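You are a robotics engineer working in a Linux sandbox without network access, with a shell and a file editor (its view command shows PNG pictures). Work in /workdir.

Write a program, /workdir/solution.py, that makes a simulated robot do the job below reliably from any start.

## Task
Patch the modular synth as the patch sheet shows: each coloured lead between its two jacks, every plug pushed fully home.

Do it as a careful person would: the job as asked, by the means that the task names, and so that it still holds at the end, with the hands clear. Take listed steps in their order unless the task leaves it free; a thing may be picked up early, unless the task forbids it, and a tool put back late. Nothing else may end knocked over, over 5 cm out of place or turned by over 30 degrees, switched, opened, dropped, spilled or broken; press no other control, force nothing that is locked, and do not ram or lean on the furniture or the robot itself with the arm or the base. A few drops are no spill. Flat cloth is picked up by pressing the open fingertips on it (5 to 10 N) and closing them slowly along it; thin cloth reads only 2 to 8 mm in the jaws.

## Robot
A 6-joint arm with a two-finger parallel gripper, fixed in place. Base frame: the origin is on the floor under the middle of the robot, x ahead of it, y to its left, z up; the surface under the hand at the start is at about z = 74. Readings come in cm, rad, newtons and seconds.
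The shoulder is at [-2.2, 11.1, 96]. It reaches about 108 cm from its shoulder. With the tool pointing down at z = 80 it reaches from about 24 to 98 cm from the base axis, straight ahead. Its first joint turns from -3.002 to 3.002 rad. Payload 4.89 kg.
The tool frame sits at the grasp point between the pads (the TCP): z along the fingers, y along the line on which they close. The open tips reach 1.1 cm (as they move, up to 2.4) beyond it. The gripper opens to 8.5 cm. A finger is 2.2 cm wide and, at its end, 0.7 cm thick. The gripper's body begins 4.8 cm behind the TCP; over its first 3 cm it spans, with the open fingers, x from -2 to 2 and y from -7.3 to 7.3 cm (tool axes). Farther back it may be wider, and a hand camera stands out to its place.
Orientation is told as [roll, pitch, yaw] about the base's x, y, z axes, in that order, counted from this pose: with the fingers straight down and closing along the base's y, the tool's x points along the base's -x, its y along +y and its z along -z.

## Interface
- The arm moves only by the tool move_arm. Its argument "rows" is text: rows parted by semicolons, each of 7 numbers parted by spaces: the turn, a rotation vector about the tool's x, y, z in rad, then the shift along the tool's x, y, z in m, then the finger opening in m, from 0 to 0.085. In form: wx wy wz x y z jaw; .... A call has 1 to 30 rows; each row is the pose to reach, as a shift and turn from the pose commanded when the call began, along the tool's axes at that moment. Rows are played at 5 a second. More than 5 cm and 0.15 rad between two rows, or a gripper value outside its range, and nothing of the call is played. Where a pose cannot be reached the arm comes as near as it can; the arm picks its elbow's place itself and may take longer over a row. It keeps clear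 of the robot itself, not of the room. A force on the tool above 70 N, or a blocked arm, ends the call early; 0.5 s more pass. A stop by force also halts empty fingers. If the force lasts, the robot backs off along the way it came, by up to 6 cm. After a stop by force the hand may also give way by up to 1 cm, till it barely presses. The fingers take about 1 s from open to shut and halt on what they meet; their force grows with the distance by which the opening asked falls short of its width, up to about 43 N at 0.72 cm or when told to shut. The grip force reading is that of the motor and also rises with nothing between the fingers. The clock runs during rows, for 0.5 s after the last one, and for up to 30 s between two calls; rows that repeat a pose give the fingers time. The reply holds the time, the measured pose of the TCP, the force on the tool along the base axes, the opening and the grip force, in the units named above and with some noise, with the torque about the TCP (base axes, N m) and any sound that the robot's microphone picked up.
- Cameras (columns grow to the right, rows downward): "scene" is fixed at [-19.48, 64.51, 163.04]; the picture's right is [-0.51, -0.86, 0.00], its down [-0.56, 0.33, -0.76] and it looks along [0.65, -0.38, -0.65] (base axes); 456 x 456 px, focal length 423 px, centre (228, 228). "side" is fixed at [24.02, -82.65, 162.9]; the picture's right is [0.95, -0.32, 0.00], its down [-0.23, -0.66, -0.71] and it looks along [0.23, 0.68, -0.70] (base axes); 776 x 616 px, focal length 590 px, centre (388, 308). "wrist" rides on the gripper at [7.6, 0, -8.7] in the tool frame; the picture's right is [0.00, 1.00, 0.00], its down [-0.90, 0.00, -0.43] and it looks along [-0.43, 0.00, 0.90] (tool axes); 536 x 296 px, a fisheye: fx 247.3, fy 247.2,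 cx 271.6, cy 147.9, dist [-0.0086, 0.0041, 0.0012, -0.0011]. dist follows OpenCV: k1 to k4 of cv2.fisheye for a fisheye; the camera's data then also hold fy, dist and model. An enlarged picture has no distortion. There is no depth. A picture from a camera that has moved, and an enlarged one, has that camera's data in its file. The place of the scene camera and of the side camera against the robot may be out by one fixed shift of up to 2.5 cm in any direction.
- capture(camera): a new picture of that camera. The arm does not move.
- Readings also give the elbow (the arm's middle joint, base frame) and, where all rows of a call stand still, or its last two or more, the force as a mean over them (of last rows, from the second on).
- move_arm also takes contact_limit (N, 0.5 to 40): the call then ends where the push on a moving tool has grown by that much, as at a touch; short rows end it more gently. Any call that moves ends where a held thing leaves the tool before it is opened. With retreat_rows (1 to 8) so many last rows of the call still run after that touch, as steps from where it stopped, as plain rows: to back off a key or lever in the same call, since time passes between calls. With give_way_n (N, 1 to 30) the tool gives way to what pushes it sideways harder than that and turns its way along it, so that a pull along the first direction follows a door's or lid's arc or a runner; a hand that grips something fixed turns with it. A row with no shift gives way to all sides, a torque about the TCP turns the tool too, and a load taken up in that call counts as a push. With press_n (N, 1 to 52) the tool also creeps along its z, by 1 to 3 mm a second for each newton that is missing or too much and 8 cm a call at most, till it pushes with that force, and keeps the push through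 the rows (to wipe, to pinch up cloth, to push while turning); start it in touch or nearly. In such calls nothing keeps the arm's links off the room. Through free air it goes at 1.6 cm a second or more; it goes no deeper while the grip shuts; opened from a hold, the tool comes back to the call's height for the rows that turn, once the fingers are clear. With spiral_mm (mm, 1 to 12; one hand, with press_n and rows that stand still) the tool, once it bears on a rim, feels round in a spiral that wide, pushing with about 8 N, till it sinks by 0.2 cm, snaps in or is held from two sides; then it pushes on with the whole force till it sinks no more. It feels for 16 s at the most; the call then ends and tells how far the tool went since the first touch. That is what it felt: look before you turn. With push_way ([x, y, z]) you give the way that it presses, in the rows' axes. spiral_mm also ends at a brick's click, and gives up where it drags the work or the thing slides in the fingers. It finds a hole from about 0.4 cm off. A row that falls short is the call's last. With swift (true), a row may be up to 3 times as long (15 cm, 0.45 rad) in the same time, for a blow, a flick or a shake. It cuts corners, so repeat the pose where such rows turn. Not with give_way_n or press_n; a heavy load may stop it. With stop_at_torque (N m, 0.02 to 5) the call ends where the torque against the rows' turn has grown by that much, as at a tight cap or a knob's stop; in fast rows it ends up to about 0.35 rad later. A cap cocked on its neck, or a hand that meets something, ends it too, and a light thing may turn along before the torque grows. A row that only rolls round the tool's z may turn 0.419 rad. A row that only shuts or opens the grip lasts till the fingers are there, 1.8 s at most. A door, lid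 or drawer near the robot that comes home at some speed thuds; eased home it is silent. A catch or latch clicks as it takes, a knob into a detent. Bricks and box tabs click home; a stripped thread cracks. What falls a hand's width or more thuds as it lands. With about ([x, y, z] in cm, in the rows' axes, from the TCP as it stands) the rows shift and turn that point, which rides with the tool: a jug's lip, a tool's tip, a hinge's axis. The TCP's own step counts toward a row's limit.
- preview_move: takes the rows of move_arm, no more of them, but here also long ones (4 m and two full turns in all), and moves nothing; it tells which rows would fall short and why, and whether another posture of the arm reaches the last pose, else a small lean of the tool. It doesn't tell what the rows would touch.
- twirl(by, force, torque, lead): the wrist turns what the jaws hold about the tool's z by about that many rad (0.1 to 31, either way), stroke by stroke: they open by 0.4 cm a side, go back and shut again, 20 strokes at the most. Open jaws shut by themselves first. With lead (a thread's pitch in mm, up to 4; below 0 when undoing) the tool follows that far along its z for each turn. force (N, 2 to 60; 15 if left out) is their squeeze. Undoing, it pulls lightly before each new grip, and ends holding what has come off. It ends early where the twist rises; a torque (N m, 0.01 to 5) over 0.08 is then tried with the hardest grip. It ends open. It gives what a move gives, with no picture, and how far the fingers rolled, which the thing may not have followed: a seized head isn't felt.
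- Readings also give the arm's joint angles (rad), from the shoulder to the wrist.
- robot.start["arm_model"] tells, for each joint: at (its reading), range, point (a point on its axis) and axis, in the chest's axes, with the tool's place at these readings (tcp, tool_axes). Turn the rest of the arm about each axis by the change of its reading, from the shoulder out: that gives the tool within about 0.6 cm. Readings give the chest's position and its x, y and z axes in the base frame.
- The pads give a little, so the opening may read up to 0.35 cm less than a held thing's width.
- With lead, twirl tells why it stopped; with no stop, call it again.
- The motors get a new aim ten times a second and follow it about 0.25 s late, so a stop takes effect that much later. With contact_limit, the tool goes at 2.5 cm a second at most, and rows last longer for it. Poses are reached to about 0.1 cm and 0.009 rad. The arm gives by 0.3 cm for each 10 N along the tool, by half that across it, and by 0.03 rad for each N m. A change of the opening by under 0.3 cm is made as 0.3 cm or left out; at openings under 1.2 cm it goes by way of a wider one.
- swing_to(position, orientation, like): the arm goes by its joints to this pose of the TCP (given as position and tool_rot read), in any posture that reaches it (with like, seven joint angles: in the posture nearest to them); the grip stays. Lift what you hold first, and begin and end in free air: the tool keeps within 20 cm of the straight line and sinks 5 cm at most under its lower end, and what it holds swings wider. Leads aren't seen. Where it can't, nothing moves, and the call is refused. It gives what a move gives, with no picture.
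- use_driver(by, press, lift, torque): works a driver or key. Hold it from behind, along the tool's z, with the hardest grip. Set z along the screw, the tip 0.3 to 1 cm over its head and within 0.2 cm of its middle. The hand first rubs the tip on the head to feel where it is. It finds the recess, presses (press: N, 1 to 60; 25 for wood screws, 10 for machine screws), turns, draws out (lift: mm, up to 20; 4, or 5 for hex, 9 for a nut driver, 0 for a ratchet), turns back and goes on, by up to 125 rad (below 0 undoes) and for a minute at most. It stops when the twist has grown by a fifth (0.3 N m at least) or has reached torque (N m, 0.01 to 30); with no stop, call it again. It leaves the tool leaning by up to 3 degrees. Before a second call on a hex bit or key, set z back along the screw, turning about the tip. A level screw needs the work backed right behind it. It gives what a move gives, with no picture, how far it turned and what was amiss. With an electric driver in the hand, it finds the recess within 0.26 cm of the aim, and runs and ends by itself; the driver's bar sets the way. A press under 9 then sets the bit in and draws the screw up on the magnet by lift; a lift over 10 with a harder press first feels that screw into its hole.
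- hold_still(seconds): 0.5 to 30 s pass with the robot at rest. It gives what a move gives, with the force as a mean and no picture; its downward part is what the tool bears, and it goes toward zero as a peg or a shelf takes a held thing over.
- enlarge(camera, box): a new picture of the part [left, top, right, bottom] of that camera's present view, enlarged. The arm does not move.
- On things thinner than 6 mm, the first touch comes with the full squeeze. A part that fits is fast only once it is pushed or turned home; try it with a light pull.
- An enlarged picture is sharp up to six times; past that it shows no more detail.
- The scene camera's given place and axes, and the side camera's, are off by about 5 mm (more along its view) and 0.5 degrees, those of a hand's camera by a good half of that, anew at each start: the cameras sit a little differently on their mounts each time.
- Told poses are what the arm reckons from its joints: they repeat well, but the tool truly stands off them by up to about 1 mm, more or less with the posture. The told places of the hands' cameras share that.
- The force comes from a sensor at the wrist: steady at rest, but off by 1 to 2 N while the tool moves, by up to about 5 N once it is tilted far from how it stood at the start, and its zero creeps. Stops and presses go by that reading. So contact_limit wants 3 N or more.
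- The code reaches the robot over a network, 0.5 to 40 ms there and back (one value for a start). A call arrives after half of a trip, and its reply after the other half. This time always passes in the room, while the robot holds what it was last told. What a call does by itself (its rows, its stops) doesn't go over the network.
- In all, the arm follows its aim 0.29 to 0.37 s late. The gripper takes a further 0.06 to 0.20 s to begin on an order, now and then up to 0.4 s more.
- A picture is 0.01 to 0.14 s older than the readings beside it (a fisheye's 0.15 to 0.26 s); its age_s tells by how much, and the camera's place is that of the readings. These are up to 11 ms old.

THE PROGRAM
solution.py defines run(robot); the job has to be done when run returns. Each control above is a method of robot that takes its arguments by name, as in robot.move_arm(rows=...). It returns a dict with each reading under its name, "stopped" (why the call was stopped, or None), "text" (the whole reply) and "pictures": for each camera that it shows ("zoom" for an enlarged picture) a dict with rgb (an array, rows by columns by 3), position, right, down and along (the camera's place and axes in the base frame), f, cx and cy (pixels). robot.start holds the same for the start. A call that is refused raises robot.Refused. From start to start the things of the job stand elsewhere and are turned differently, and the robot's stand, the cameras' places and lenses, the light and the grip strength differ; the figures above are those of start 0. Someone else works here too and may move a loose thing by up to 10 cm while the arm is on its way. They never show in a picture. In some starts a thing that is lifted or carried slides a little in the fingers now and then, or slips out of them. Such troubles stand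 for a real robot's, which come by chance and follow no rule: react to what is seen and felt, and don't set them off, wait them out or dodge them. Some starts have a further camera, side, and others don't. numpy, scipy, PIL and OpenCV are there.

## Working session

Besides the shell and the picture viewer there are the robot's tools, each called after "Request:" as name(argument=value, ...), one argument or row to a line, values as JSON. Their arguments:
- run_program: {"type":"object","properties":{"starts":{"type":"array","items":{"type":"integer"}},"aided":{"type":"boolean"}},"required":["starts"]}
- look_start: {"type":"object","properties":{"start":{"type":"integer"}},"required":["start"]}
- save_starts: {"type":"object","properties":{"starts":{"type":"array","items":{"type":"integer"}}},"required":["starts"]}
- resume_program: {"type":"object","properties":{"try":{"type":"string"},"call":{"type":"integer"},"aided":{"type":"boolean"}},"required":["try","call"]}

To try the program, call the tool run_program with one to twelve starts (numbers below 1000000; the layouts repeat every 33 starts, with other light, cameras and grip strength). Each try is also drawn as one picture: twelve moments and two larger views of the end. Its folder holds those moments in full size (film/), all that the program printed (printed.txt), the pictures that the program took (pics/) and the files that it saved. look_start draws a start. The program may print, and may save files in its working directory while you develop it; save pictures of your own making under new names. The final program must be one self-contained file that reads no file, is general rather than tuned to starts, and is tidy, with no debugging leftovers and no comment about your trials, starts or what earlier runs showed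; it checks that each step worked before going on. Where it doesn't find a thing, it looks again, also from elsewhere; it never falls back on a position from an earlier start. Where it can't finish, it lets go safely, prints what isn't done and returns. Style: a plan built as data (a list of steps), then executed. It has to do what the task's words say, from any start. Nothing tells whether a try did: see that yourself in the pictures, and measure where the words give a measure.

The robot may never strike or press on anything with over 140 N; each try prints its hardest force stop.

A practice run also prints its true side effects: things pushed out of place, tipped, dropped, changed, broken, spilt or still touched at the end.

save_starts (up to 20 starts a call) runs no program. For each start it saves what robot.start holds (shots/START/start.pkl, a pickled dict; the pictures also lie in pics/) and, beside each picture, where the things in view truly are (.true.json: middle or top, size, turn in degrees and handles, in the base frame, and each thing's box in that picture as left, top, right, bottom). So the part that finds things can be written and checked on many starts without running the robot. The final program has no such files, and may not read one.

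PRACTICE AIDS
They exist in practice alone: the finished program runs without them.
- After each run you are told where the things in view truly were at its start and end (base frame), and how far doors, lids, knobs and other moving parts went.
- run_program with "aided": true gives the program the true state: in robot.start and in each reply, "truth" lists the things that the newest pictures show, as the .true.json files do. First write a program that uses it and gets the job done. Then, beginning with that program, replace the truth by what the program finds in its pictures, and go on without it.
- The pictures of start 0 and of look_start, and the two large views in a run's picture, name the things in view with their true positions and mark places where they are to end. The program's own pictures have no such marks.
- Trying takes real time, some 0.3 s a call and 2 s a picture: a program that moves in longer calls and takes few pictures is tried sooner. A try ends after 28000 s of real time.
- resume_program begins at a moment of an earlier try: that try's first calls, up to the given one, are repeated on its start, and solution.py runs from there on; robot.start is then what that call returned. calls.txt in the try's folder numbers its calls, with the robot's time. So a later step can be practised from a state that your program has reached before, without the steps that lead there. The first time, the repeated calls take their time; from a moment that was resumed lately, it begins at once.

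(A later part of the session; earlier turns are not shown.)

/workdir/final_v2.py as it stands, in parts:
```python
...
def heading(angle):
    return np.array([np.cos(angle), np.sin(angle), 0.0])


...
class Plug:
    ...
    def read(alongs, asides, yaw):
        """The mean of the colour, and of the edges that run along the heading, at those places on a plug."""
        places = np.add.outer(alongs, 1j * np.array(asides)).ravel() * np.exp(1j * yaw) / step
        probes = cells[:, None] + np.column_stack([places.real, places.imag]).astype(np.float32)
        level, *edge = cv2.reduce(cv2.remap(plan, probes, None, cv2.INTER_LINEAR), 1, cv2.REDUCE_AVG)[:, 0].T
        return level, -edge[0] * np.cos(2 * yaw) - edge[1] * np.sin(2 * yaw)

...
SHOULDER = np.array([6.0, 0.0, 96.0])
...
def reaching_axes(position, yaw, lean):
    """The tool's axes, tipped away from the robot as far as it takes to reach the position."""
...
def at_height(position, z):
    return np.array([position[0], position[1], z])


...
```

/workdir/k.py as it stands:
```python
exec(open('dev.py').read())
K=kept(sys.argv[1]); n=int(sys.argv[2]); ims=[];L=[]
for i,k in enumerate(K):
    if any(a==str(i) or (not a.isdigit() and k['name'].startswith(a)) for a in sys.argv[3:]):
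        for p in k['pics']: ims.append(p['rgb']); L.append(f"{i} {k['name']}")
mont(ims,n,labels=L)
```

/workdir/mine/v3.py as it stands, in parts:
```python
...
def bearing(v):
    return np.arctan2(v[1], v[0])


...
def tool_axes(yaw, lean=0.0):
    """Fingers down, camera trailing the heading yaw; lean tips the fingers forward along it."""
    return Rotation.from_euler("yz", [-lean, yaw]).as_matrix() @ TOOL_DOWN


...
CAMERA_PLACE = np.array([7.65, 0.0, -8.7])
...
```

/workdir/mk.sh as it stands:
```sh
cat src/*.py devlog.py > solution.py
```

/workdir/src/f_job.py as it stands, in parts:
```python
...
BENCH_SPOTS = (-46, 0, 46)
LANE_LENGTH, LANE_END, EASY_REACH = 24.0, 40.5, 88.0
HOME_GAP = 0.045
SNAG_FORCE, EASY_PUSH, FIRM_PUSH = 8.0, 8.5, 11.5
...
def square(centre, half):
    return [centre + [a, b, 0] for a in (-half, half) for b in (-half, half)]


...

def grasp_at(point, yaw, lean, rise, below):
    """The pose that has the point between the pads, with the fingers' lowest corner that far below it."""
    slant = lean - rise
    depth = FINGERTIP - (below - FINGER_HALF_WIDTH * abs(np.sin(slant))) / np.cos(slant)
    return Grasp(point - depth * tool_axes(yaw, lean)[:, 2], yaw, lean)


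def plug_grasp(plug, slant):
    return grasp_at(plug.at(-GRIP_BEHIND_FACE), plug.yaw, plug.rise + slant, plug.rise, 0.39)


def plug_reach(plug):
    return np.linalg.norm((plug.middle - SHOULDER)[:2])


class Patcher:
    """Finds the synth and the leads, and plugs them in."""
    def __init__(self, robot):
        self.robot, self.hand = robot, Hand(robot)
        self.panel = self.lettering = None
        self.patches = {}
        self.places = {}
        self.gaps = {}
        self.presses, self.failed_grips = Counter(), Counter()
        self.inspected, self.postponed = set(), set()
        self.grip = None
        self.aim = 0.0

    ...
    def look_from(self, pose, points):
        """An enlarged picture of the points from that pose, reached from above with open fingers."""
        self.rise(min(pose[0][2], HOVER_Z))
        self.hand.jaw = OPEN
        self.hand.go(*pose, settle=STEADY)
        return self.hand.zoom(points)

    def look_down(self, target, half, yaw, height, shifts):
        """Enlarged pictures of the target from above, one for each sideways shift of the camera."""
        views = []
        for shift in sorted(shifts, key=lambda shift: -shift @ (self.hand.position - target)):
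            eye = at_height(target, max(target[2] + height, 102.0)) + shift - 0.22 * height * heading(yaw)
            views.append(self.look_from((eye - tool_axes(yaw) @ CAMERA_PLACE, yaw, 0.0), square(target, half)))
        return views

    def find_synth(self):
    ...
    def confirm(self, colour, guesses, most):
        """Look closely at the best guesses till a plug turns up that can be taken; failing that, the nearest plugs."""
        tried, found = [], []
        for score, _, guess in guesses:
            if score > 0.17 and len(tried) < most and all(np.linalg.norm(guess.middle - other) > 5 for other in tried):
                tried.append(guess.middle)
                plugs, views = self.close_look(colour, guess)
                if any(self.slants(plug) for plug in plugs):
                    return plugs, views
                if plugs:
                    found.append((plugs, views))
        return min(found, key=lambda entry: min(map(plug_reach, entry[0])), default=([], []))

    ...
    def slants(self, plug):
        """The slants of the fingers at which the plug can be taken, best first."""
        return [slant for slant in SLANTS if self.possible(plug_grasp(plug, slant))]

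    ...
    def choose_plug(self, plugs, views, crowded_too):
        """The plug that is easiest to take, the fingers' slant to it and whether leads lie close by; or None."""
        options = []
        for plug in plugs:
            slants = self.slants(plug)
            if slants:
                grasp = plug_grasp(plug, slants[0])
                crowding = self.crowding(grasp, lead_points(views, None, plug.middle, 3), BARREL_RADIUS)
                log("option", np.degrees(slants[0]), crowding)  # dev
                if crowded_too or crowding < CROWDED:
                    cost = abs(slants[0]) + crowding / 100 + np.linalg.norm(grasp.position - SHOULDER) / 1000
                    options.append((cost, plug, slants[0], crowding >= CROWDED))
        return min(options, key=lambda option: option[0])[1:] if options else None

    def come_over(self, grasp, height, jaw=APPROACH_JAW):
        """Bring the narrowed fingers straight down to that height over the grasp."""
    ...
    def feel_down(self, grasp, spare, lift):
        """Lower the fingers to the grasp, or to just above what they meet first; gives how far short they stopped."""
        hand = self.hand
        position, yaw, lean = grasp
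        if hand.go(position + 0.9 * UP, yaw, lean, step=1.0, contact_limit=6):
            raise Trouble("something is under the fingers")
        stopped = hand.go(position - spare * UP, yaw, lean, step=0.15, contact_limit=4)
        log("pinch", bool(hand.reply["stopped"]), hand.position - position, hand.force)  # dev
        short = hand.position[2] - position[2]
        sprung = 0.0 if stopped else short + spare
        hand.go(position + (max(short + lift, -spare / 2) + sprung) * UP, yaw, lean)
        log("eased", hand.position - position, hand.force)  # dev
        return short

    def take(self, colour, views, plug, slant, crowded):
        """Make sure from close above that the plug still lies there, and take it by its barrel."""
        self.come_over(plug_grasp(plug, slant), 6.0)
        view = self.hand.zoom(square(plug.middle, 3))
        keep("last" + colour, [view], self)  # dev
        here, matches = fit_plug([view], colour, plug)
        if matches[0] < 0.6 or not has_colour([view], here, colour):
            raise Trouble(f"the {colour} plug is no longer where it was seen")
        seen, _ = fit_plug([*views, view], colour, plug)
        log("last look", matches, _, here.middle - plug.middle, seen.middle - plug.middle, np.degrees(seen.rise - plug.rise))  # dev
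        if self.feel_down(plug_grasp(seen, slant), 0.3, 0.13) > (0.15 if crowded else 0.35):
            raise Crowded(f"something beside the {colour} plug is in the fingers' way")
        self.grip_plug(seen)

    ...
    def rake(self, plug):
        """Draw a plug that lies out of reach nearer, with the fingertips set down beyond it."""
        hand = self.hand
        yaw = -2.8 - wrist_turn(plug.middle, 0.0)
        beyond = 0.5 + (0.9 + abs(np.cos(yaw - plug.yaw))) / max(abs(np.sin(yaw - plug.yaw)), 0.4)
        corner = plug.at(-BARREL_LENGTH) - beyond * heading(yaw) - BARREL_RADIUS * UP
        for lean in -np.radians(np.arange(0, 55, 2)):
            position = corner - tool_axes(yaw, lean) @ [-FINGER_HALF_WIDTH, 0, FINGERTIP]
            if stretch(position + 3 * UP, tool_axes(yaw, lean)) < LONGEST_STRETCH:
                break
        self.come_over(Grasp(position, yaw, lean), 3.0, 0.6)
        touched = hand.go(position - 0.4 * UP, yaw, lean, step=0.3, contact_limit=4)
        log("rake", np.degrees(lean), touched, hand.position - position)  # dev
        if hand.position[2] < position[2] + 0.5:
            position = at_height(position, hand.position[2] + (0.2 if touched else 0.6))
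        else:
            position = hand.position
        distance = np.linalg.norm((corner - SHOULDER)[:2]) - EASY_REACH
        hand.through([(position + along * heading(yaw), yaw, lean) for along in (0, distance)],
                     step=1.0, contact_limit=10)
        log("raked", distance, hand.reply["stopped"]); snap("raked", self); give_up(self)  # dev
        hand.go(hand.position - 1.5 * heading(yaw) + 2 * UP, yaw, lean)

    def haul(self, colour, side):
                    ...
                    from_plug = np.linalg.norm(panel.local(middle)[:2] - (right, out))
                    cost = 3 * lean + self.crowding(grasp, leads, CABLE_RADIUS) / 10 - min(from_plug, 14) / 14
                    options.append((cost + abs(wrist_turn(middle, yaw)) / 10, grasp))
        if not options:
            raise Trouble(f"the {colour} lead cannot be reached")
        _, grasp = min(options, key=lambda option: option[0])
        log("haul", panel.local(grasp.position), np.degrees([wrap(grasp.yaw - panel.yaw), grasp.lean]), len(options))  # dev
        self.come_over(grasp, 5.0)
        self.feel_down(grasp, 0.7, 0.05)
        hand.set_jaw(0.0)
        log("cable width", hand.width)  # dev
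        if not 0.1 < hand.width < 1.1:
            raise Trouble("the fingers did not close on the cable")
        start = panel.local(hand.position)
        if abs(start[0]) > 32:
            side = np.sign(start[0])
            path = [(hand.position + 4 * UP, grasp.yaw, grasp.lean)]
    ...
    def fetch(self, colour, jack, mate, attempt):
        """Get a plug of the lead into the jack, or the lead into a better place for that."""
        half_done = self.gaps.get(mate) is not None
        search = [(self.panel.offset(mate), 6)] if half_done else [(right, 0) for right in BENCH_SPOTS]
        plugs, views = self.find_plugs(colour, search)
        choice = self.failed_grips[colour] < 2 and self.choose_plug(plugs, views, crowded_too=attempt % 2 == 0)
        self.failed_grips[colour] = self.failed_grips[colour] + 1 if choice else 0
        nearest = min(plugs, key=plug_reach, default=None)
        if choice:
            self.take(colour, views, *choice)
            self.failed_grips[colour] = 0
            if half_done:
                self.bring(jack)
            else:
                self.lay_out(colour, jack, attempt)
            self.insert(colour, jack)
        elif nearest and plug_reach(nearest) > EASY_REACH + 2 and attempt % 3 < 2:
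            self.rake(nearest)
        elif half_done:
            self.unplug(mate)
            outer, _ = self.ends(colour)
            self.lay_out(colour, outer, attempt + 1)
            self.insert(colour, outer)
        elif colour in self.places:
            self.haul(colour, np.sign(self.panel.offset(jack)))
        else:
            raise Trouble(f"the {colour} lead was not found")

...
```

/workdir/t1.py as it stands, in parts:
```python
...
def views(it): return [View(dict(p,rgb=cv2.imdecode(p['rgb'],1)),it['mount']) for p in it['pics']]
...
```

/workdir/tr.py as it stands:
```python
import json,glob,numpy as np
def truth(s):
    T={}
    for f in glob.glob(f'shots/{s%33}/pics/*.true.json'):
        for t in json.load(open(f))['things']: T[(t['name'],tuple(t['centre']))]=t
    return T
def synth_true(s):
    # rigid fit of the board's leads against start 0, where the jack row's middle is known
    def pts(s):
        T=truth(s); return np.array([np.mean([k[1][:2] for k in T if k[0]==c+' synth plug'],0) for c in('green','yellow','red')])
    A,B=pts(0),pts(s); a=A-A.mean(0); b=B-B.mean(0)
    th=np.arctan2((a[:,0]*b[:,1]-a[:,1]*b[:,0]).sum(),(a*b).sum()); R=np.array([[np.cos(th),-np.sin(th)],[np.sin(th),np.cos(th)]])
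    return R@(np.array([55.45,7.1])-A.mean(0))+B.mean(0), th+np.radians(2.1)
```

```bash
cd /workdir && cp final_v2.py solution.py; for s in 990025 1015 3061; do echo == $s; awk '/nearorange/{p=1} p' runs/047_start$s/log.txt | grep -v -E "^(panel moved|GAP|press|felt|slip|enter|FINAL)|# [0-9]+ (check|pre|held)" | cut -c1-170 | head -90; done
```

```text
== 990025
# 30 nearorange 490.40 call 216
orange [[58.61 -12.05 -10.21] [7.12 0.27] [1.00 1.00]] [[62.77 -12.56 -10.19] [7.34 0.90] [1.00 1.00]]
rake -36.00 stopped in row 13: the force on the tool changed by as much as was asked; the commanded pose now lies on the row's line, as far along as the tool got [0.02 0.
raked 15.67 None
# 31 raked 515.90 call 223
# 33 wide 536.40 call 233
SHORT [114.44 0.80 95.11] [115.90 -0.35 95.20] clock: 543.5
position: [114.44, 0.8, 95.11]
tool_rot: [-0.872, -0.583, 1.148]
wrist_force: [0.6, -1.9, -2.3]
ft_torque: [0.21, -0.17, 0.15]
grip_width: 8.5
grip_force: 0.0
joint angles: [-0.147, 1.499, 0.0, 0.054, 2.552, 1.44, -0.944]
elbow: [48.02, -5.51, 98.99]
out of reach, approached as far as the arm can: row 5 (row 5: joint 3 at its end (1 is at the shoulder); short by 1.8 cm and 0.052 rad)

# 34 nearorange 543.50 call 237
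orange [[62.85 -12.66 -10.43] [6.91 -0.82] [1.00 0.82]]
SHORT [113.18 1.27 95.14] [98.41 7.54 95.20] clock: 547.8
position: [113.18, 1.27, 95.14]
tool_rot: [-1.269, -0.948, 1.612]
wrist_force: [0.1, -2.7, -3.3]
ft_torque: [0.26, -0.39, 0.27]
grip_width: 8.5
grip_force: 0.1
joint angles: [-0.225, 1.639, 0.0, 0.023, 3.033, 1.065, -0.7]
elbow: [47.5, -8.81, 93.1]
out of reach, approached as far as the arm can: row 4 (row 4: joint 3 at its end (1 is at the shoulder); short by 0.1 cm and 0.07 rad)
joi
# 35 nearorange 553.50 call 241
orange
STOP 246 stopped in row 12: the arm was blocked; the commanded pose is now the measured one [112.03 1.91 77.28]
rake -50.00 stopped in row 12: the arm was blocked; the commanded pose is now the measured one [0.18 0.01 1.07]
STOP 247 stopped in row 3: the arm was blocked; the commanded pose is now the measured one [112.36 2.03 79.75]
raked 18.97 stopped in row 3: the arm was blocked; the commanded pose is now the measured one
# 36 raked 574.30 call 248
STOP 249 stopped in row 3: the arm was blocked; the commanded pose is now the measured one [112.77 2.08 80.67]
SHORT [112.70 2.03 84.48] [112.77 2.08 96.01] clock: 576.6
position: [112.7, 2.03, 84.48]
tool_rot: [0.417, 1.325, -2.517]
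wrist_force: [0.4, -2.6, -4.1]
ft_torque: [0.28, -0.49, 0.26]
grip_width: 0.62
grip_force: 0.0
joint angles: [-0.192, 1.756, 0.0, 0.021, 3.105, 1.194, 2.95]
elbow: [47.1, -7.31, 88.2]
out of reach, approached as far as the arm can: row 2 (row 2: joint 3 at its end (1 is at the shoulder); short by 0.1 cm and 0.14 rad)
join
# 38 wide 594.30 call 258
SHORT [114.66 0.98 95.09] [116.04 0.14 95.20] clock: 601.7
position: [114.66, 0.98, 95.09]
tool_rot: [-0.951, -0.529, 1.234]
wrist_force: [0.7, -2.0, -3.1]
ft_torque: [0.22, -0.28, 0.19]
grip_width: 8.46
grip_force: 0.0
joint angles: [-0.145, 1.508, 0.0, 0.063, 2.611, 1.438, -1.025]
elbow: [48.11, -5.41, 98.58]
out of reach, approached as far as the arm can: row 6 (row 6: joint 3 at its end (1 is at the shoulder); short by 1.6 cm and 0.0 rad)
# 39 nearorange 601.70 call 262
orange [[62.85 -12.65 -10.41] [6.84 -0.87] [1.00 0.79]]
SHORT [113.22 1.44 95.16] [98.40 7.47 95.20] clock: 605.2
position: [113.22, 1.44, 95.16]
tool_rot: [-1.266, -0.911, 1.623]
wrist_force: [0.2, -2.9, -3.8]
ft_torque: [0.3, -0.45, 0.27]
grip_width: 8.46
grip_force: 0.1
joint angles: [-0.223, 1.628, 0.0, 0.035, 3.021, 1.059, -0.744]
elbow: [47.5, -8.71, 93.5]
out of reach, approached as far as the arm can: row 4 (row 4: joint 3 at its end (1 is at the shoulder); short by 0.2 cm and 0.07 rad)
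j
# 40 nearorange 611.00 call 266
orange
# 41 cableorange 623.20 call 273
haul [63.32 5.54 -7.79] [-78.48 20.00] 14
pinch True [0.00 0.01 -0.26] [0.50 -0.30 0.40]
eased [0.00 -0.00 -0.26] [0.33 -0.59 0.10]
cable width 0.27
# 43 wide 670.60 call 289
# 44 nearorange 679.50 call 293
orange [[44.49 -1.25 -9.95] [-49.49 -12.65] [1.00 1.00]] [[38.31 -2.98 -9.25] [-39.24 -2.00] [1.00 1.00]]
option 0.00 0
option 0.00 161
# 45 lastorange 687.60 call 297
last look [1.00] [1.00 1.00 1.00] [0.07 -0.02 0.21] [0.01 -0.01 0.00] 0.30
pinch True [0.06 -0.01 0.39] [-0.20 0.30 1.40]
eased [-0.05 0.06 0.48] [-0.30 0.13 0.50]
TROUBLE orange 12 something beside the orange plug is in the fingers' way
== 1015
# 38 nearorange 494.80 call 229
orange [[62.89 -13.20 -10.57] [7.62 0.80] [1.00 0.79]]
SHORT [114.33 1.00 98.00] [112.39 1.76 98.00] clock: 500.1
position: [114.33, 1.0, 98.0]
tool_rot: [-1.152, -0.875, 1.454]
wrist_force: [-2.9, -1.7, 4.5]
ft_torque: [-0.1, 0.47, 0.13]
grip_width: 0.63
grip_force: 0.0
joint angles: [-0.202, 1.576, 0.0, 0.023, 2.882, 1.171, -0.766]
elbow: [47.8, -7.91, 95.8]
out of reach, approached as far as the arm can: row 1 (row 1: joint 3 at its end (1 is at the shoulder); short by 0.1 cm and 0.087 rad)
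jo
TROUBLE orange 12 the arm fell short
# 39 trouble 500.10 call 232
# 41 wide 515.60 call 240
# 42 nearorange 522.20 call 244
orange
# 43 wide 527.30 call 247
# 44 wide 530.20 call 249
# 45 wide 533.50 call 251
# 46 wide 537.90 call 253
SHORT [114.66 0.98 95.26] [115.94 0.11 95.20] clock: 543.7
position: [114.66, 0.98, 95.26]
tool_rot: [-0.949, -0.526, 1.234]
wrist_force: [-2.4, -0.9, 3.9]
ft_torque: [0.02, 0.26, 0.09]
grip_width: 8.52
grip_force: 0.0
joint angles: [-0.143, 1.524, 0.0, 0.026, 2.587, 1.44, -1.028]
elbow: [48.11, -5.42, 98.01]
out of reach, approached as far as the arm can: row 6 (row 6: joint 3 at its end (1 is at the shoulder); short by 1.6 cm and 0.017 rad)
# 47 nearorange 543.70 call 257
orange [[62.78 -13.07 -10.23] [7.66 1.16] [1.00 1.00]] [[58.61 -12.54 -10.28] [7.54 1.32] [1.00 0.79]]
SHORT [114.25 1.03 97.97] [110.35 3.85 97.99] clock: 549.5
position: [114.25, 1.03, 97.97]
tool_rot: [-1.169, -0.901, 1.464]
wrist_force: [-2.6, -1.8, 4.5]
ft_torque: [-0.11, 0.49, 0.17]
grip_width: 0.63
grip_force: 0.1
joint angles: [-0.204, 1.583, 0.0, 0.021, 2.908, 1.166, -0.738]
elbow: [47.8, -7.89, 95.5]
out of reach, approached as far as the arm can: row 1 (row 1: joint 3 at its end (1 is at the shoulder); short by 0.1 cm and 0.07 rad)

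TROUBLE orange 12 the arm fell short
# 48 trouble 549.50 call 260
# 50 wide 566.00 call 268
# 51 wide 569.90 call 270
# 52 wide 572.80 call 272
# 53 wide 575.60 call 274
# 54 wide 579.50 call 276
SHORT [114.62 1.01 95.25] [115.95 0.11 95.20] clock: 585.2
position: [114.62, 1.01, 95.25]
tool_rot: [-0.937, -0.518, 1.232]
wrist_force: [-2.7, -1.4, 3.6]
ft_torque: [0.07, 0.21, 0.14]
grip_width: 8.52
grip_force: 0.2
joint angles: [-0.143, 1.522, 0.0, 0.021, 2.569, 1.438, -1.033]
elbow: [48.1, -5.4, 98.09]
out of reach, approached as far as the arm can: row 6 (row 6: joint 3 at its end (1 is at the shoulder); short by 1.6 cm and 0.017 rad)

# 55 nearorange 585.20 call 280
orange [[62.83 -13.09 -10.37] [7.60 0.74] [1.00 1.00]] [[58.64 -12.54 -10.38] [7.48 0.73] [1.00 0.89]]
# 56 cableorange 597.10 call 287
haul [63.06 3.94 -7.87] [-59.95 10.00] 160
pinch True [-0.03 -0.01 -0.25] [-1.80 0.30 1.20]
eased [-0.02 -0.01 -0.25] [-1.50 0.45 0.65]
cable width 0.33
# 58 wide 638.40 call 303
# 59 nearorange 647.80 call 307
orange [[45.78 9.31 -9.98] [-84.90 -8.26] [1.00 1.00]] [[43.70 7.32 -9.16] [-56.15 5.09] [1.00 1.00]]
option 0.00 0
option 0.00 224
# 60 lastorange 655.10 call 311
last look [0.79] [1.00 1.00 1.00] [0.08 -0.03 0.04] [0.00 0.01 -0.01] -0.32
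pinch True [-0.02 0.02 -0.14] [0.30 0.50 0.10]
eased [-0.02 0.05 -0.05] [0.44 0.14 -0.54]
width 0.96 [-1.59 -0.00 1.93] [-1.00 0.00 -0.00]
width 0.96 [-1.54 -0.00 2.04] [-1.00 0.00 0.00]
# 64 wide 748.80 call 349
# 65 nearorange 756.50 call 353
orange [[30.60 8.70 -9.24] [-68.94 0.24] [1.00 1.00]]
option 0.00 0
# 66 lastorange 764.30 call 357
last look [0.89] [1.00 1.00 1.00] [0.10 -0.00 0.08] [0.00 0.01 -0.01] -0.51
pinch True [-0.04 0.02 -0.12] [-1.00 0.55 4.04]
eased [0.08 -0.01 -0.03] [-0.43 -0.02 -0.18]
width 0.96 [-1.48 -0.00 1.98] [-1.00 -0.00 -0.00]
== 3061
# 30 nearorange 477.50 call 214
orange [[58.66 -12.26 -10.18] [7.33 0.59] [1.00 1.00]] [[62.81 -12.79 -10.16] [7.51 0.82] [1.00 1.00]]
rake -34.00 stopped in row 13: the force on the tool changed by as much as was asked; the commanded pose now lies on the row's line, as far along as the tool got [0.02 -0
raked 15.58 None
# 31 raked 502.70 call 221
# 33 wide 522.90 call 231
SHORT [114.63 0.93 95.12] [115.97 0.11 95.20] clock: 529.9
position: [114.63, 0.93, 95.12]
tool_rot: [-0.956, -0.529, 1.241]
wrist_force: [-1.3, 0.1, -1.7]
ft_torque: [-0.01, -0.26, -0.04]
grip_width: 8.5
grip_force: 0.2
joint angles: [-0.145, 1.511, 0.0, 0.061, 2.616, 1.435, -1.03]
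elbow: [48.08, -5.49, 98.51]
out of reach, approached as far as the arm can: row 6 (row 6: joint 3 at its end (1 is at the shoulder); short by 1.5 cm and 0.0 rad)
# 34 nearorange 529.90 call 235
orange [[62.82 -12.77 -10.23] [7.02 -0.44] [1.00 1.00]]
SHORT [113.24 1.46 95.20] [98.41 7.60 95.20] clock: 533.5
position: [113.24, 1.46, 95.2]
tool_rot: [-1.263, -0.913, 1.618]
wrist_force: [-0.7, -0.2, -2.5]
ft_torque: [0.09, -0.3, -0.05]
grip_width: 8.5
grip_force: 0.1
joint angles: [-0.223, 1.635, 0.0, 0.023, 3.016, 1.065, -0.738]
elbow: [47.49, -8.69, 93.31]
out of reach, approached as far as the arm can: row 4 (row 4: joint 3 at its end (1 is at the shoulder); short by 0.2 cm and 0.07 rad)
# 35 nearorange 539.20 call 239
orange
rake -50.00 stopped in row 13: the force on the tool changed by as much as was asked; the commanded pose now lies on the row's line, as far along as the tool got [-0.01 -
raked 18.78 None
# 36 raked 567.10 call 246
# 38 wide 587.30 call 256
# 39 nearorange 595.20 call 260
orange [[51.54 -0.48 -10.20] [50.96 -0.07] [1.00 1.00]] [[50.16 -0.29 -10.22] [41.87 0.39] [1.00 1.00]]
option 0.00 744
option 0.00 804
# 40 lastorange 602.60 call 264
last look [1.00] [1.00 1.00 1.00] [-0.00 -0.16 0.24] [-0.01 -0.00 0.02] 0.18
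pinch True [0.06 -0.01 0.84] [-0.60 0.00 1.00]
eased [-0.01 0.00 0.96] [-0.24 0.21 0.39]
TROUBLE orange 12 something beside the orange plug is in the fingers' way
# 41 trouble 608.50 call 268
# 43 wide 622.90 call 276
# 44 nearorange 630.90 call 280
orange [[51.53 -0.53 -10.26] [51.08 0.12] [1.00 1.00]] [[50.16 -0.32 -10.27] [41.84 -0.92] [1.00 1.00]]
option 0.00 818
option 0.00 809
# 45 cableorange 643.50 call 287
haul [60.33 12.05 -7.99] [-110.72 0.00] 785
pinch True [0.05 -0.05 -0.28] [-0.20 -0.10 1.00]
eased [-0.09 0.07 -0.30] [-0.09 0.05 0.84]
cable width 0.35
# 47 wide 687.00 call 303
# 48 nearorange 695.10 call 307
orange [[46.02 -1.00 -9.95] [-46.21 -8.14] [1.00 1.00]] [[38.83 -3.10 -9.17] [-30.70 -2.88] [0.75 1.00]]
option 0.00 0
option 0.00 1
# 49 lastorange 702.80 call 311
last look [1.00] [1.00 1.00 1.00] [-0.05 0.00 0.09] [-0.01 -0.00 -0.01] -0.46
pinch True [0.04 -0.02 -0.19] [-0.52 -0.29 3.46]
eased [0.03 -0.01 -0.07] [0.29 -0.15 1.17]
width 0.94 [-1.52 0.00 1.93] [-1.00 -0.00 -0.00]
width 0.94 [-1.63 0.00 1.87] [-1.00 -0.00 -0.00]
# 53 wide 793.50 call 348
# 54 nearorange 801.90 call 352
orange [[29.35 7.42 -9.28] [-69.41 -0.36] [1.00 1.00]]
option 0.00 0
# 55 lastorange 808.50 call 356
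last look [1.00] [1.00 1.00 1.00] [-0.06 0.02 0.15] [0.00 -0.00 0.02] 0.97
pinch False [0.01 0.02 -0.11] [-0.73 0.61 4.84]
eased [-0.06 -0.09 -0.10] [-1.41 1.14 3.85]
width 0.94 [-1.51 0.00 1.90] [-1.00 -0.00 -0.00]
width 0.94 [-1.60 0.00 1.84] [-1.00 -0.00 0.00]
# 63 end 915.70 call 408
```

```bash
cd /workdir && awk '/TROUBLE/{p=1} p' runs/047_start990025/log.txt | grep -v -E "^(panel moved|GAP|press|felt|slip|enter|FINAL)|# [0-9]+ (check|pre|held|wide)" | cut -c1-150 | head -70; grep -h -A1 "pinch False" runs/047_*/log.txt | grep -v "^--" | paste - - | head -20; cat > solution.py <<'E'
import numpy as np
def run(robot):
    r=robot.start
    def show(n,r): print(n,r["stopped"] and r["stopped"][:60],r["position"],r.get("mean force",[0,0,None])[2],r["wrist_force"][2],r["grip_width"])
    show("start",r)
    def mv(dz,jaw,n=3,**k): return robot.move_arm(rows="; ".join([f"0 0 0 0 0 {-dz/100} {jaw/100}"]*n),**k)
    show("lift .37",mv(0.37,2.2)); show("hold",robot.hold_still(seconds=0.5)); show("shut",mv(0,0)); show("hold",robot.hold_still(seconds=0.5)); show("open",mv(0,2.2))
    show("down .37",mv(-0.37,2.2,5)); show("lift .45",mv(0.45,2.2));  show("hold",robot.hold_still(seconds=0.5)); show("shut",mv(0,0)); show("open",mv(0,2.2))
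    show("down .45",mv(-0.45,2.2,5)); show("lift .55",mv(0.55,2.2));  show("hold",robot.hold_still(seconds=0.5)); show("shut",mv(0,0)); show("open",mv(0,2.2))
    show("lift 1",mv(1,2.2))
E
```

```text
TROUBLE orange 12 something beside the orange plug is in the fingers' way
# 46 trouble 694.30 call 301
# 49 nearorange 716.50 call 313
orange [[44.52 -1.24 -9.92] [-49.34 -12.79] [1.00 1.00]] [[38.34 -2.96 -9.23] [-39.11 -2.40] [1.00 1.00]]
option 0.00 0
option 0.00 80
# 50 lastorange 724.00 call 317
last look [1.00] [1.00 1.00 1.00] [-0.03 0.02 0.11] [0.00 0.01 0.01] 0.28
pinch True [0.05 0.02 0.37] [-0.60 0.10 1.20]
eased [-0.01 -0.06 0.45] [-0.42 0.12 0.49]
TROUBLE orange 12 something beside the orange plug is in the fingers' way
# 51 trouble 730.60 call 321
# 54 nearorange 751.90 call 333
orange [[44.49 -1.22 -9.92] [-49.34 -12.68] [1.00 1.00]] [[38.32 -2.94 -9.22] [-39.15 -2.15] [1.00 1.00]]
# 55 cableorange 762.40 call 340
haul [34.26 10.16 -6.55] [-53.73 0.00] 864
pinch False [0.06 -0.04 -0.75] [-0.05 0.02 0.17]
eased [-0.03 0.02 -0.31] [-0.35 0.02 -0.43]
cable width 0.00
TROUBLE orange 12 the fingers did not close on the cable
# 56 trouble 778.40 call 347
FAILED orange plug home in jack 13 from the left no plug is home in it
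# 59 nearorange 802.40 call 360
orange [[44.49 -1.26 -9.99] [-49.31 -12.65] [1.00 1.00]] [[38.30 -2.98 -9.29] [-39.13 -2.29] [1.00 1.00]]
option 0.00 0
option 0.00 114
# 60 lastorange 810.00 call 364
last look [0.79] [1.00 1.00 1.00] [0.06 -0.01 0.16] [-0.00 -0.00 0.00] 0.05
pinch True [0.06 -0.01 0.41] [-0.50 0.30 0.90]
eased [-0.08 -0.03 0.51] [-0.73 0.18 0.22]
TROUBLE orange 12 something beside the orange plug is in the fingers' way
# 61 trouble 816.60 call 368
# 64 nearorange 837.40 call 380
orange [[44.49 -1.24 -9.95] [-49.28 -12.71] [1.00 1.00]] [[38.31 -2.96 -9.26] [-39.14 -2.26] [1.00 1.00]]
option 0.00 0
option 0.00 105
# 65 lastorange 844.80 call 384
last look [0.93] [1.00 1.00 1.00] [0.12 -0.03 0.20] [0.00 -0.00 0.01] 0.39
pinch True [0.01 -0.02 0.37] [-0.50 0.40 0.80]
eased [0.01 -0.01 0.48] [-0.36 0.45 0.31]
TROUBLE orange 12 something beside the orange plug is in the fingers' way
# 66 trouble 851.30 call 388
# 69 nearorange 871.70 call 400
orange [[44.47 -1.25 -9.93] [-49.26 -12.66] [1.00 1.00]] [[38.30 -2.96 -9.21] [-39.13 -2.09] [1.00 1.00]]
# 70 cableorange 881.60 call 407
haul [34.21 10.20 -6.88] [-54.39 0.00] 909
pinch False [0.03 -0.03 -0.50] [-1.46 0.16 4.49]
eased [0.02 0.03 -0.36] [0.18 -0.14 0.09]
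cable width 0.31
# 73 nearorange 925.40 call 427
orange [[43.95 1.70 -9.45] [-59.38 -7.55] [1.00 1.00]] [[38.15 -1.09 -9.20] [-46.67 -1.95] [1.00 1.00]]
option 0.00 0
option 0.00 265
# 74 lastorange 932.60 call 431
last look [1.00] [1.00 1.00 1.00] [-0.02 0.01 0.18] [0.00 0.00 0.00] -0.03
pinch False [0.00 0.03 -0.01] [-0.59 0.39 5.85]
eased [-0.06 -0.04 0.08] [0.28 0.48 0.92]
width 0.97 [-1.60 0.00 2.10] [-1.00 0.00 0.00]
width 0.97 [-1.48 -0.00 1.96] [-1.00 0.00 0.01]
# 79 nearorange 1044.10 call 475
orange [[36.60 8.97 -9.37] [-87.71 0.51] [1.00 0.89]]
option 0.00 59
# 80 lastorange 1051.20 call 479
last look [0.79] [1.00 0.89 1.00] [3.08 -2.44 -4.80] [-0.00 -0.00 0.02] 1.39
pinch True [-0.02 0.00 -0.00] [-0.67 0.53 6.82]
eased [-0.01 -0.01 0.10] [0.04 -0.06 0.45]
width 0.97 [-1.55 0.00 2.10] [-1.00 -0.00 -0.00]
width 0.97 [-1.55 0.00 1.82] [-1.00 0.00 -0.00]
# 88 end 1151.80 call 529
pinch False [0.01 0.12 -0.14] [-0.12 0.30 2.82]	eased [0.01 -0.09 0.06] [0.04 0.01 -0.09]
pinch False [0.02 0.00 -0.27] [-0.31 -0.20 1.59]	eased [-0.01 -0.09 -0.18] [-0.11 -0.09 0.30]
pinch False [0.00 0.00 -0.17] [-0.29 -0.24 3.37]	eased [-0.01 -0.01 -0.01] [-0.03 -0.65 0.61]
pinch False [-0.04 0.06 -0.19] [-0.61 -0.13 2.61]	eased [0.08 0.02 -0.21] [-0.52 -0.37 0.98]
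pinch False [0.01 0.02 -0.11] [-0.73 0.61 4.84]	eased [-0.06 -0.09 -0.10] [-1.41 1.14 3.85]
pinch False [0.06 0.03 -0.06] [-0.48 0.54 4.86]	eased [-0.08 0.06 0.03] [0.04 -0.24 0.31]
pinch False [0.06 -0.04 -0.75] [-0.05 0.02 0.17]	eased [-0.03 0.02 -0.31] [-0.35 0.02 -0.43]
pinch False [0.03 -0.03 -0.50] [-1.46 0.16 4.49]	eased [0.02 0.03 -0.36] [0.18 -0.14 0.09]
pinch False [0.00 0.03 -0.01] [-0.59 0.39 5.85]	eased [-0.06 -0.04 0.08] [0.28 0.48 0.92]
pinch False [0.00 0.01 -0.08] [0.26 -0.30 3.88]	eased [-0.04 -0.03 0.00] [0.47 -0.30 0.06]
pinch False [-0.04 0.07 -0.09] [-0.51 0.08 3.48]	eased [0.06 -0.05 0.02] [0.12 0.15 0.54]
```

Request:
resume_program(
  try="043_start990008",
  call=175,
)

```text
start 990008: the program ran to its end; ended at 411 s after 16 calls; force stops 0; side effects: none; picture: runs/048_start990008/film.png
truly, at the start (base frame, cm): blue synth lead middle [-9.4, 76.4, 74.2]; blue synth plug middle [-3.8, 85.3, 74.5], turned 90.0 degrees; blue synth plug middle [-0.8, 82.4, 74.5], turned 47.0 degrees; yellow synth lead middle [71.1, 18.1, 75.1]; yellow synth plug middle [76.9, 26.8, 75.4], turned 1.0 degrees; yellow synth plug middle [79.9, 23.9, 75.4], turned -32.0 degrees; green synth lead middle [15.2, 73.9, 75.1]; green synth plug middle [21.0, 82.7, 75.4], turned 126.0 degrees; green synth plug middle [24.0, 79.7, 75.4], turned -13.0 degrees; red synth lead middle [35.2, 33.8, 75.1]; red synth plug middle [26.4, 39.6, 75.4], turned -153.0 degrees; red synth plug middle [29.4, 42.6, 75.4], turned -148.0 degrees; orange synth lead middle [84.4, 7.7, 74.2]; orange synth plug middle [88.3, 17.4, 74.5], turned 8.0 degrees; orange synth plug middle [91.8, 15.1, 74.5], turned -22.0 degrees; purple synth lead middle [12.9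, 56.1, 75.1]
truly, at the end (base frame, cm): blue synth lead middle [-9.4, 76.4, 74.2]; blue synth plug middle [-3.8, 85.3, 74.5], turned 90.0 degrees; blue synth plug middle [-0.8, 82.4, 74.5], turned 47.0 degrees; yellow synth lead middle [71.1, 18.1, 75.1]; yellow synth plug middle [76.9, 26.9, 75.4], turned -11.0 degrees; yellow synth plug middle [79.9, 23.9, 75.4], turned -25.0 degrees; green synth lead middle [15.2, 73.9, 75.1]; green synth plug middle [21.0, 82.7, 75.4], turned 118.0 degrees; green synth plug middle [24.0, 79.7, 75.4], turned 16.0 degrees; red synth lead middle [35.2, 33.8, 75.1]; red synth plug middle [26.5, 39.7, 75.4], turned 77.0 degrees; red synth plug middle [29.5, 42.7, 75.4], turned 79.0 degrees; orange synth plug middle [88.3, 17.4, 74.5], turned 8.0 degrees; purple synth lead middle [47.2, 23.0, 78.7]; purple synth plug middle [58.1, 16.6, 75.4], turned -119.0 degrees; purple synth plug middle [51.5, 33.7, 84.7], turned 101.0 degrees
start None [57.62, 16.77, 77.25] 7.93 12.0 2.2
lift .37 None [57.62, 16.77, 77.33] 0.47 0.1 2.16
hold None [57.62, 16.78, 77.34] 0.33 0.3 2.16
shut None [57.62, 16.78, 77.34] 0.4 0.4 0.95
hold None [57.62, 16.78, 77.34] 0.41 0.4 0.95
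open None [57.62, 16.78, 77.34] 0.32 0.3 2.2
down .37 None [57.59, 16.8, 77.24] 7.33 11.6 2.23
lift .45 None [57.67, 16.75, 77.46] 0.29 0.2 2.2
hold None [57.67, 16.76, 77.47] 0.14 0.1 2.2
shut None [57.67, 16.76, 77.46] 0.15 -0.1 0.95
open None [57.67, 16.76, 77.46] 0.16 0.3 2.23
down .45 None [57.64, 16.77, 77.24] 7.9 12.3 2.23
lift .55 None [57.64, 16.77, 77.56] 0.11 0.1 2.23
hold None [57.64, 16.78, 77.57] -0.01 0.0 2.23
shut None [57.64, 16.78, 77.57] 0.01 -0.1 0.95
open None [57.64, 16.78, 77.57] -0.06 0.0 2.23
lift 1 None [57.61, 16.78, 78.48] 0.0 -0.3 2.23
```

```bash
cd /workdir && cp final_v2.py solution.py; python3 - <<'E'
exec(open('dev.py').read())
for r in (90,93,96,98,100,102,105):
    o=[]
    for z in (95,108):
      for yaw in (0,0.9,1.8,-1.5):
        p=at_height(SHOULDER+r*heading(0),z); o.append(round(np.degrees(np.arccos(-reaching_axes(p,yaw,0)[2,2]))))
    print(r,o)
E
python3 k.py 047_start990025 3 45 44 48 49 2>&1 | tail -2
```

```text
90 [4, 4, 4, 4, 14, 14, 14, 14]
93 [11, 11, 11, 11, 21, 21, 21, 21]
96 [18, 18, 18, 18, 27, 27, 27, 27]
98 [23, 23, 23, 23, 32, 32, 32, 32]
100 [28, 28, 28, 28, 37, 37, 37, 37]
102 [34, 34, 34, 34, 43, 43, 43, 43]
105 [44, 44, 44, 44, 54, 54, 54, 54]
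```

```bash
cd /workdir && python3 - <<'E'
p='src/f_job.py'; s=open(p).read()
def rep(a,b):
    global s
    assert s.count(a)==1,(s.count(a),a); s=s.replace(a,b)
rep('''        views = []
        for shift in sorted(shifts, key=lambda shift: -shift @ (self.hand.position - target)):
            eye = at_height(target, max(target[2] + height, 102.0)) + shift - 0.22 * height * heading(yaw)
            views.append(self.look_from((eye - tool_axes(yaw) @ CAMERA_PLACE, yaw, 0.0), square(target, half)))
        return views
''','''        eye = at_height(target, max(target[2] + height, 102.0)) - 0.22 * height * heading(yaw)
        places = eye + sorted(shifts, key=lambda shift: -shift @ (self.hand.position - target))
        places -= tool_axes(yaw) @ CAMERA_PLACE
        places -= max(max(map(span, places)) - LOOK_REACH, 0) * heading(bearing(target - SHOULDER))
        return [self.look_from((place, yaw, 0.0), square(target, half)) for place in places]
''')
rep('''def plug_reach(plug):
    return np.linalg.norm((plug.middle - SHOULDER)[:2])


''','')
rep('''def grasp_at(''','''def span(position):
    """How far out from the shoulder the position is, seen from above."""
    return np.linalg.norm((position - SHOULDER)[:2])


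def grasp_at(''')
rep('''min(map(plug_reach, entry[0]))''','''min(span(plug.middle) for plug in entry[0])''')
rep('''key=plug_reach, default''','''key=lambda plug: span(plug.middle), default''')
rep('''plug_reach(nearest) >''','''span(nearest.middle) >''')
rep('''np.linalg.norm((corner - SHOULDER)[:2]) - EASY_REACH''','''span(corner) - EASY_REACH''')
rep('''LANE_LENGTH, LANE_END, EASY_REACH = 24.0, 40.5, 88.0
''','''LANE_LENGTH, LANE_END = 24.0, 40.5
EASY_REACH, LOOK_REACH = 88.0, 98.0
''')
rep('''max(short + lift, -spare / 2) + sprung''','''max(short + lift, 0.15 - spare) + sprung''')
rep('''self.feel_down(grasp, 0.7, 0.05)''','''self.feel_down(grasp, 1.2, 0.05)''')
rep('''        self.inspected, self.postponed = set(), set()
''','''        self.inspected, self.postponed = set(), set()
        self.reached_for = []
''')
rep('''                    cost = abs(slants[0]) + crowding / 100 + np.linalg.norm(grasp.position - SHOULDER) / 1000
''','''                    misses = sum(np.linalg.norm(plug.middle - place) < 0.7 for place in self.reached_for)
                    cost = abs(slants[0]) + crowding / 100 + 3 * misses + span(grasp.position) / 1000
''')
rep('''        self.come_over(plug_grasp(plug, slant), 6.0)
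''','''        self.reached_for.append(plug.middle)
        self.come_over(plug_grasp(plug, slant), 6.0)
''')
open(p,'w').write(s)
E
python3 fin.py mine/v3.py; sh mk.sh
cat >> solution.py <<'E'
_order = lead_order
def lead_order(patcher): return [o for o in _order(patcher) if o[0] in ("orange", "pink")]
E
```

```text
unused def run
undefined set()
1469 lines; long: []
```

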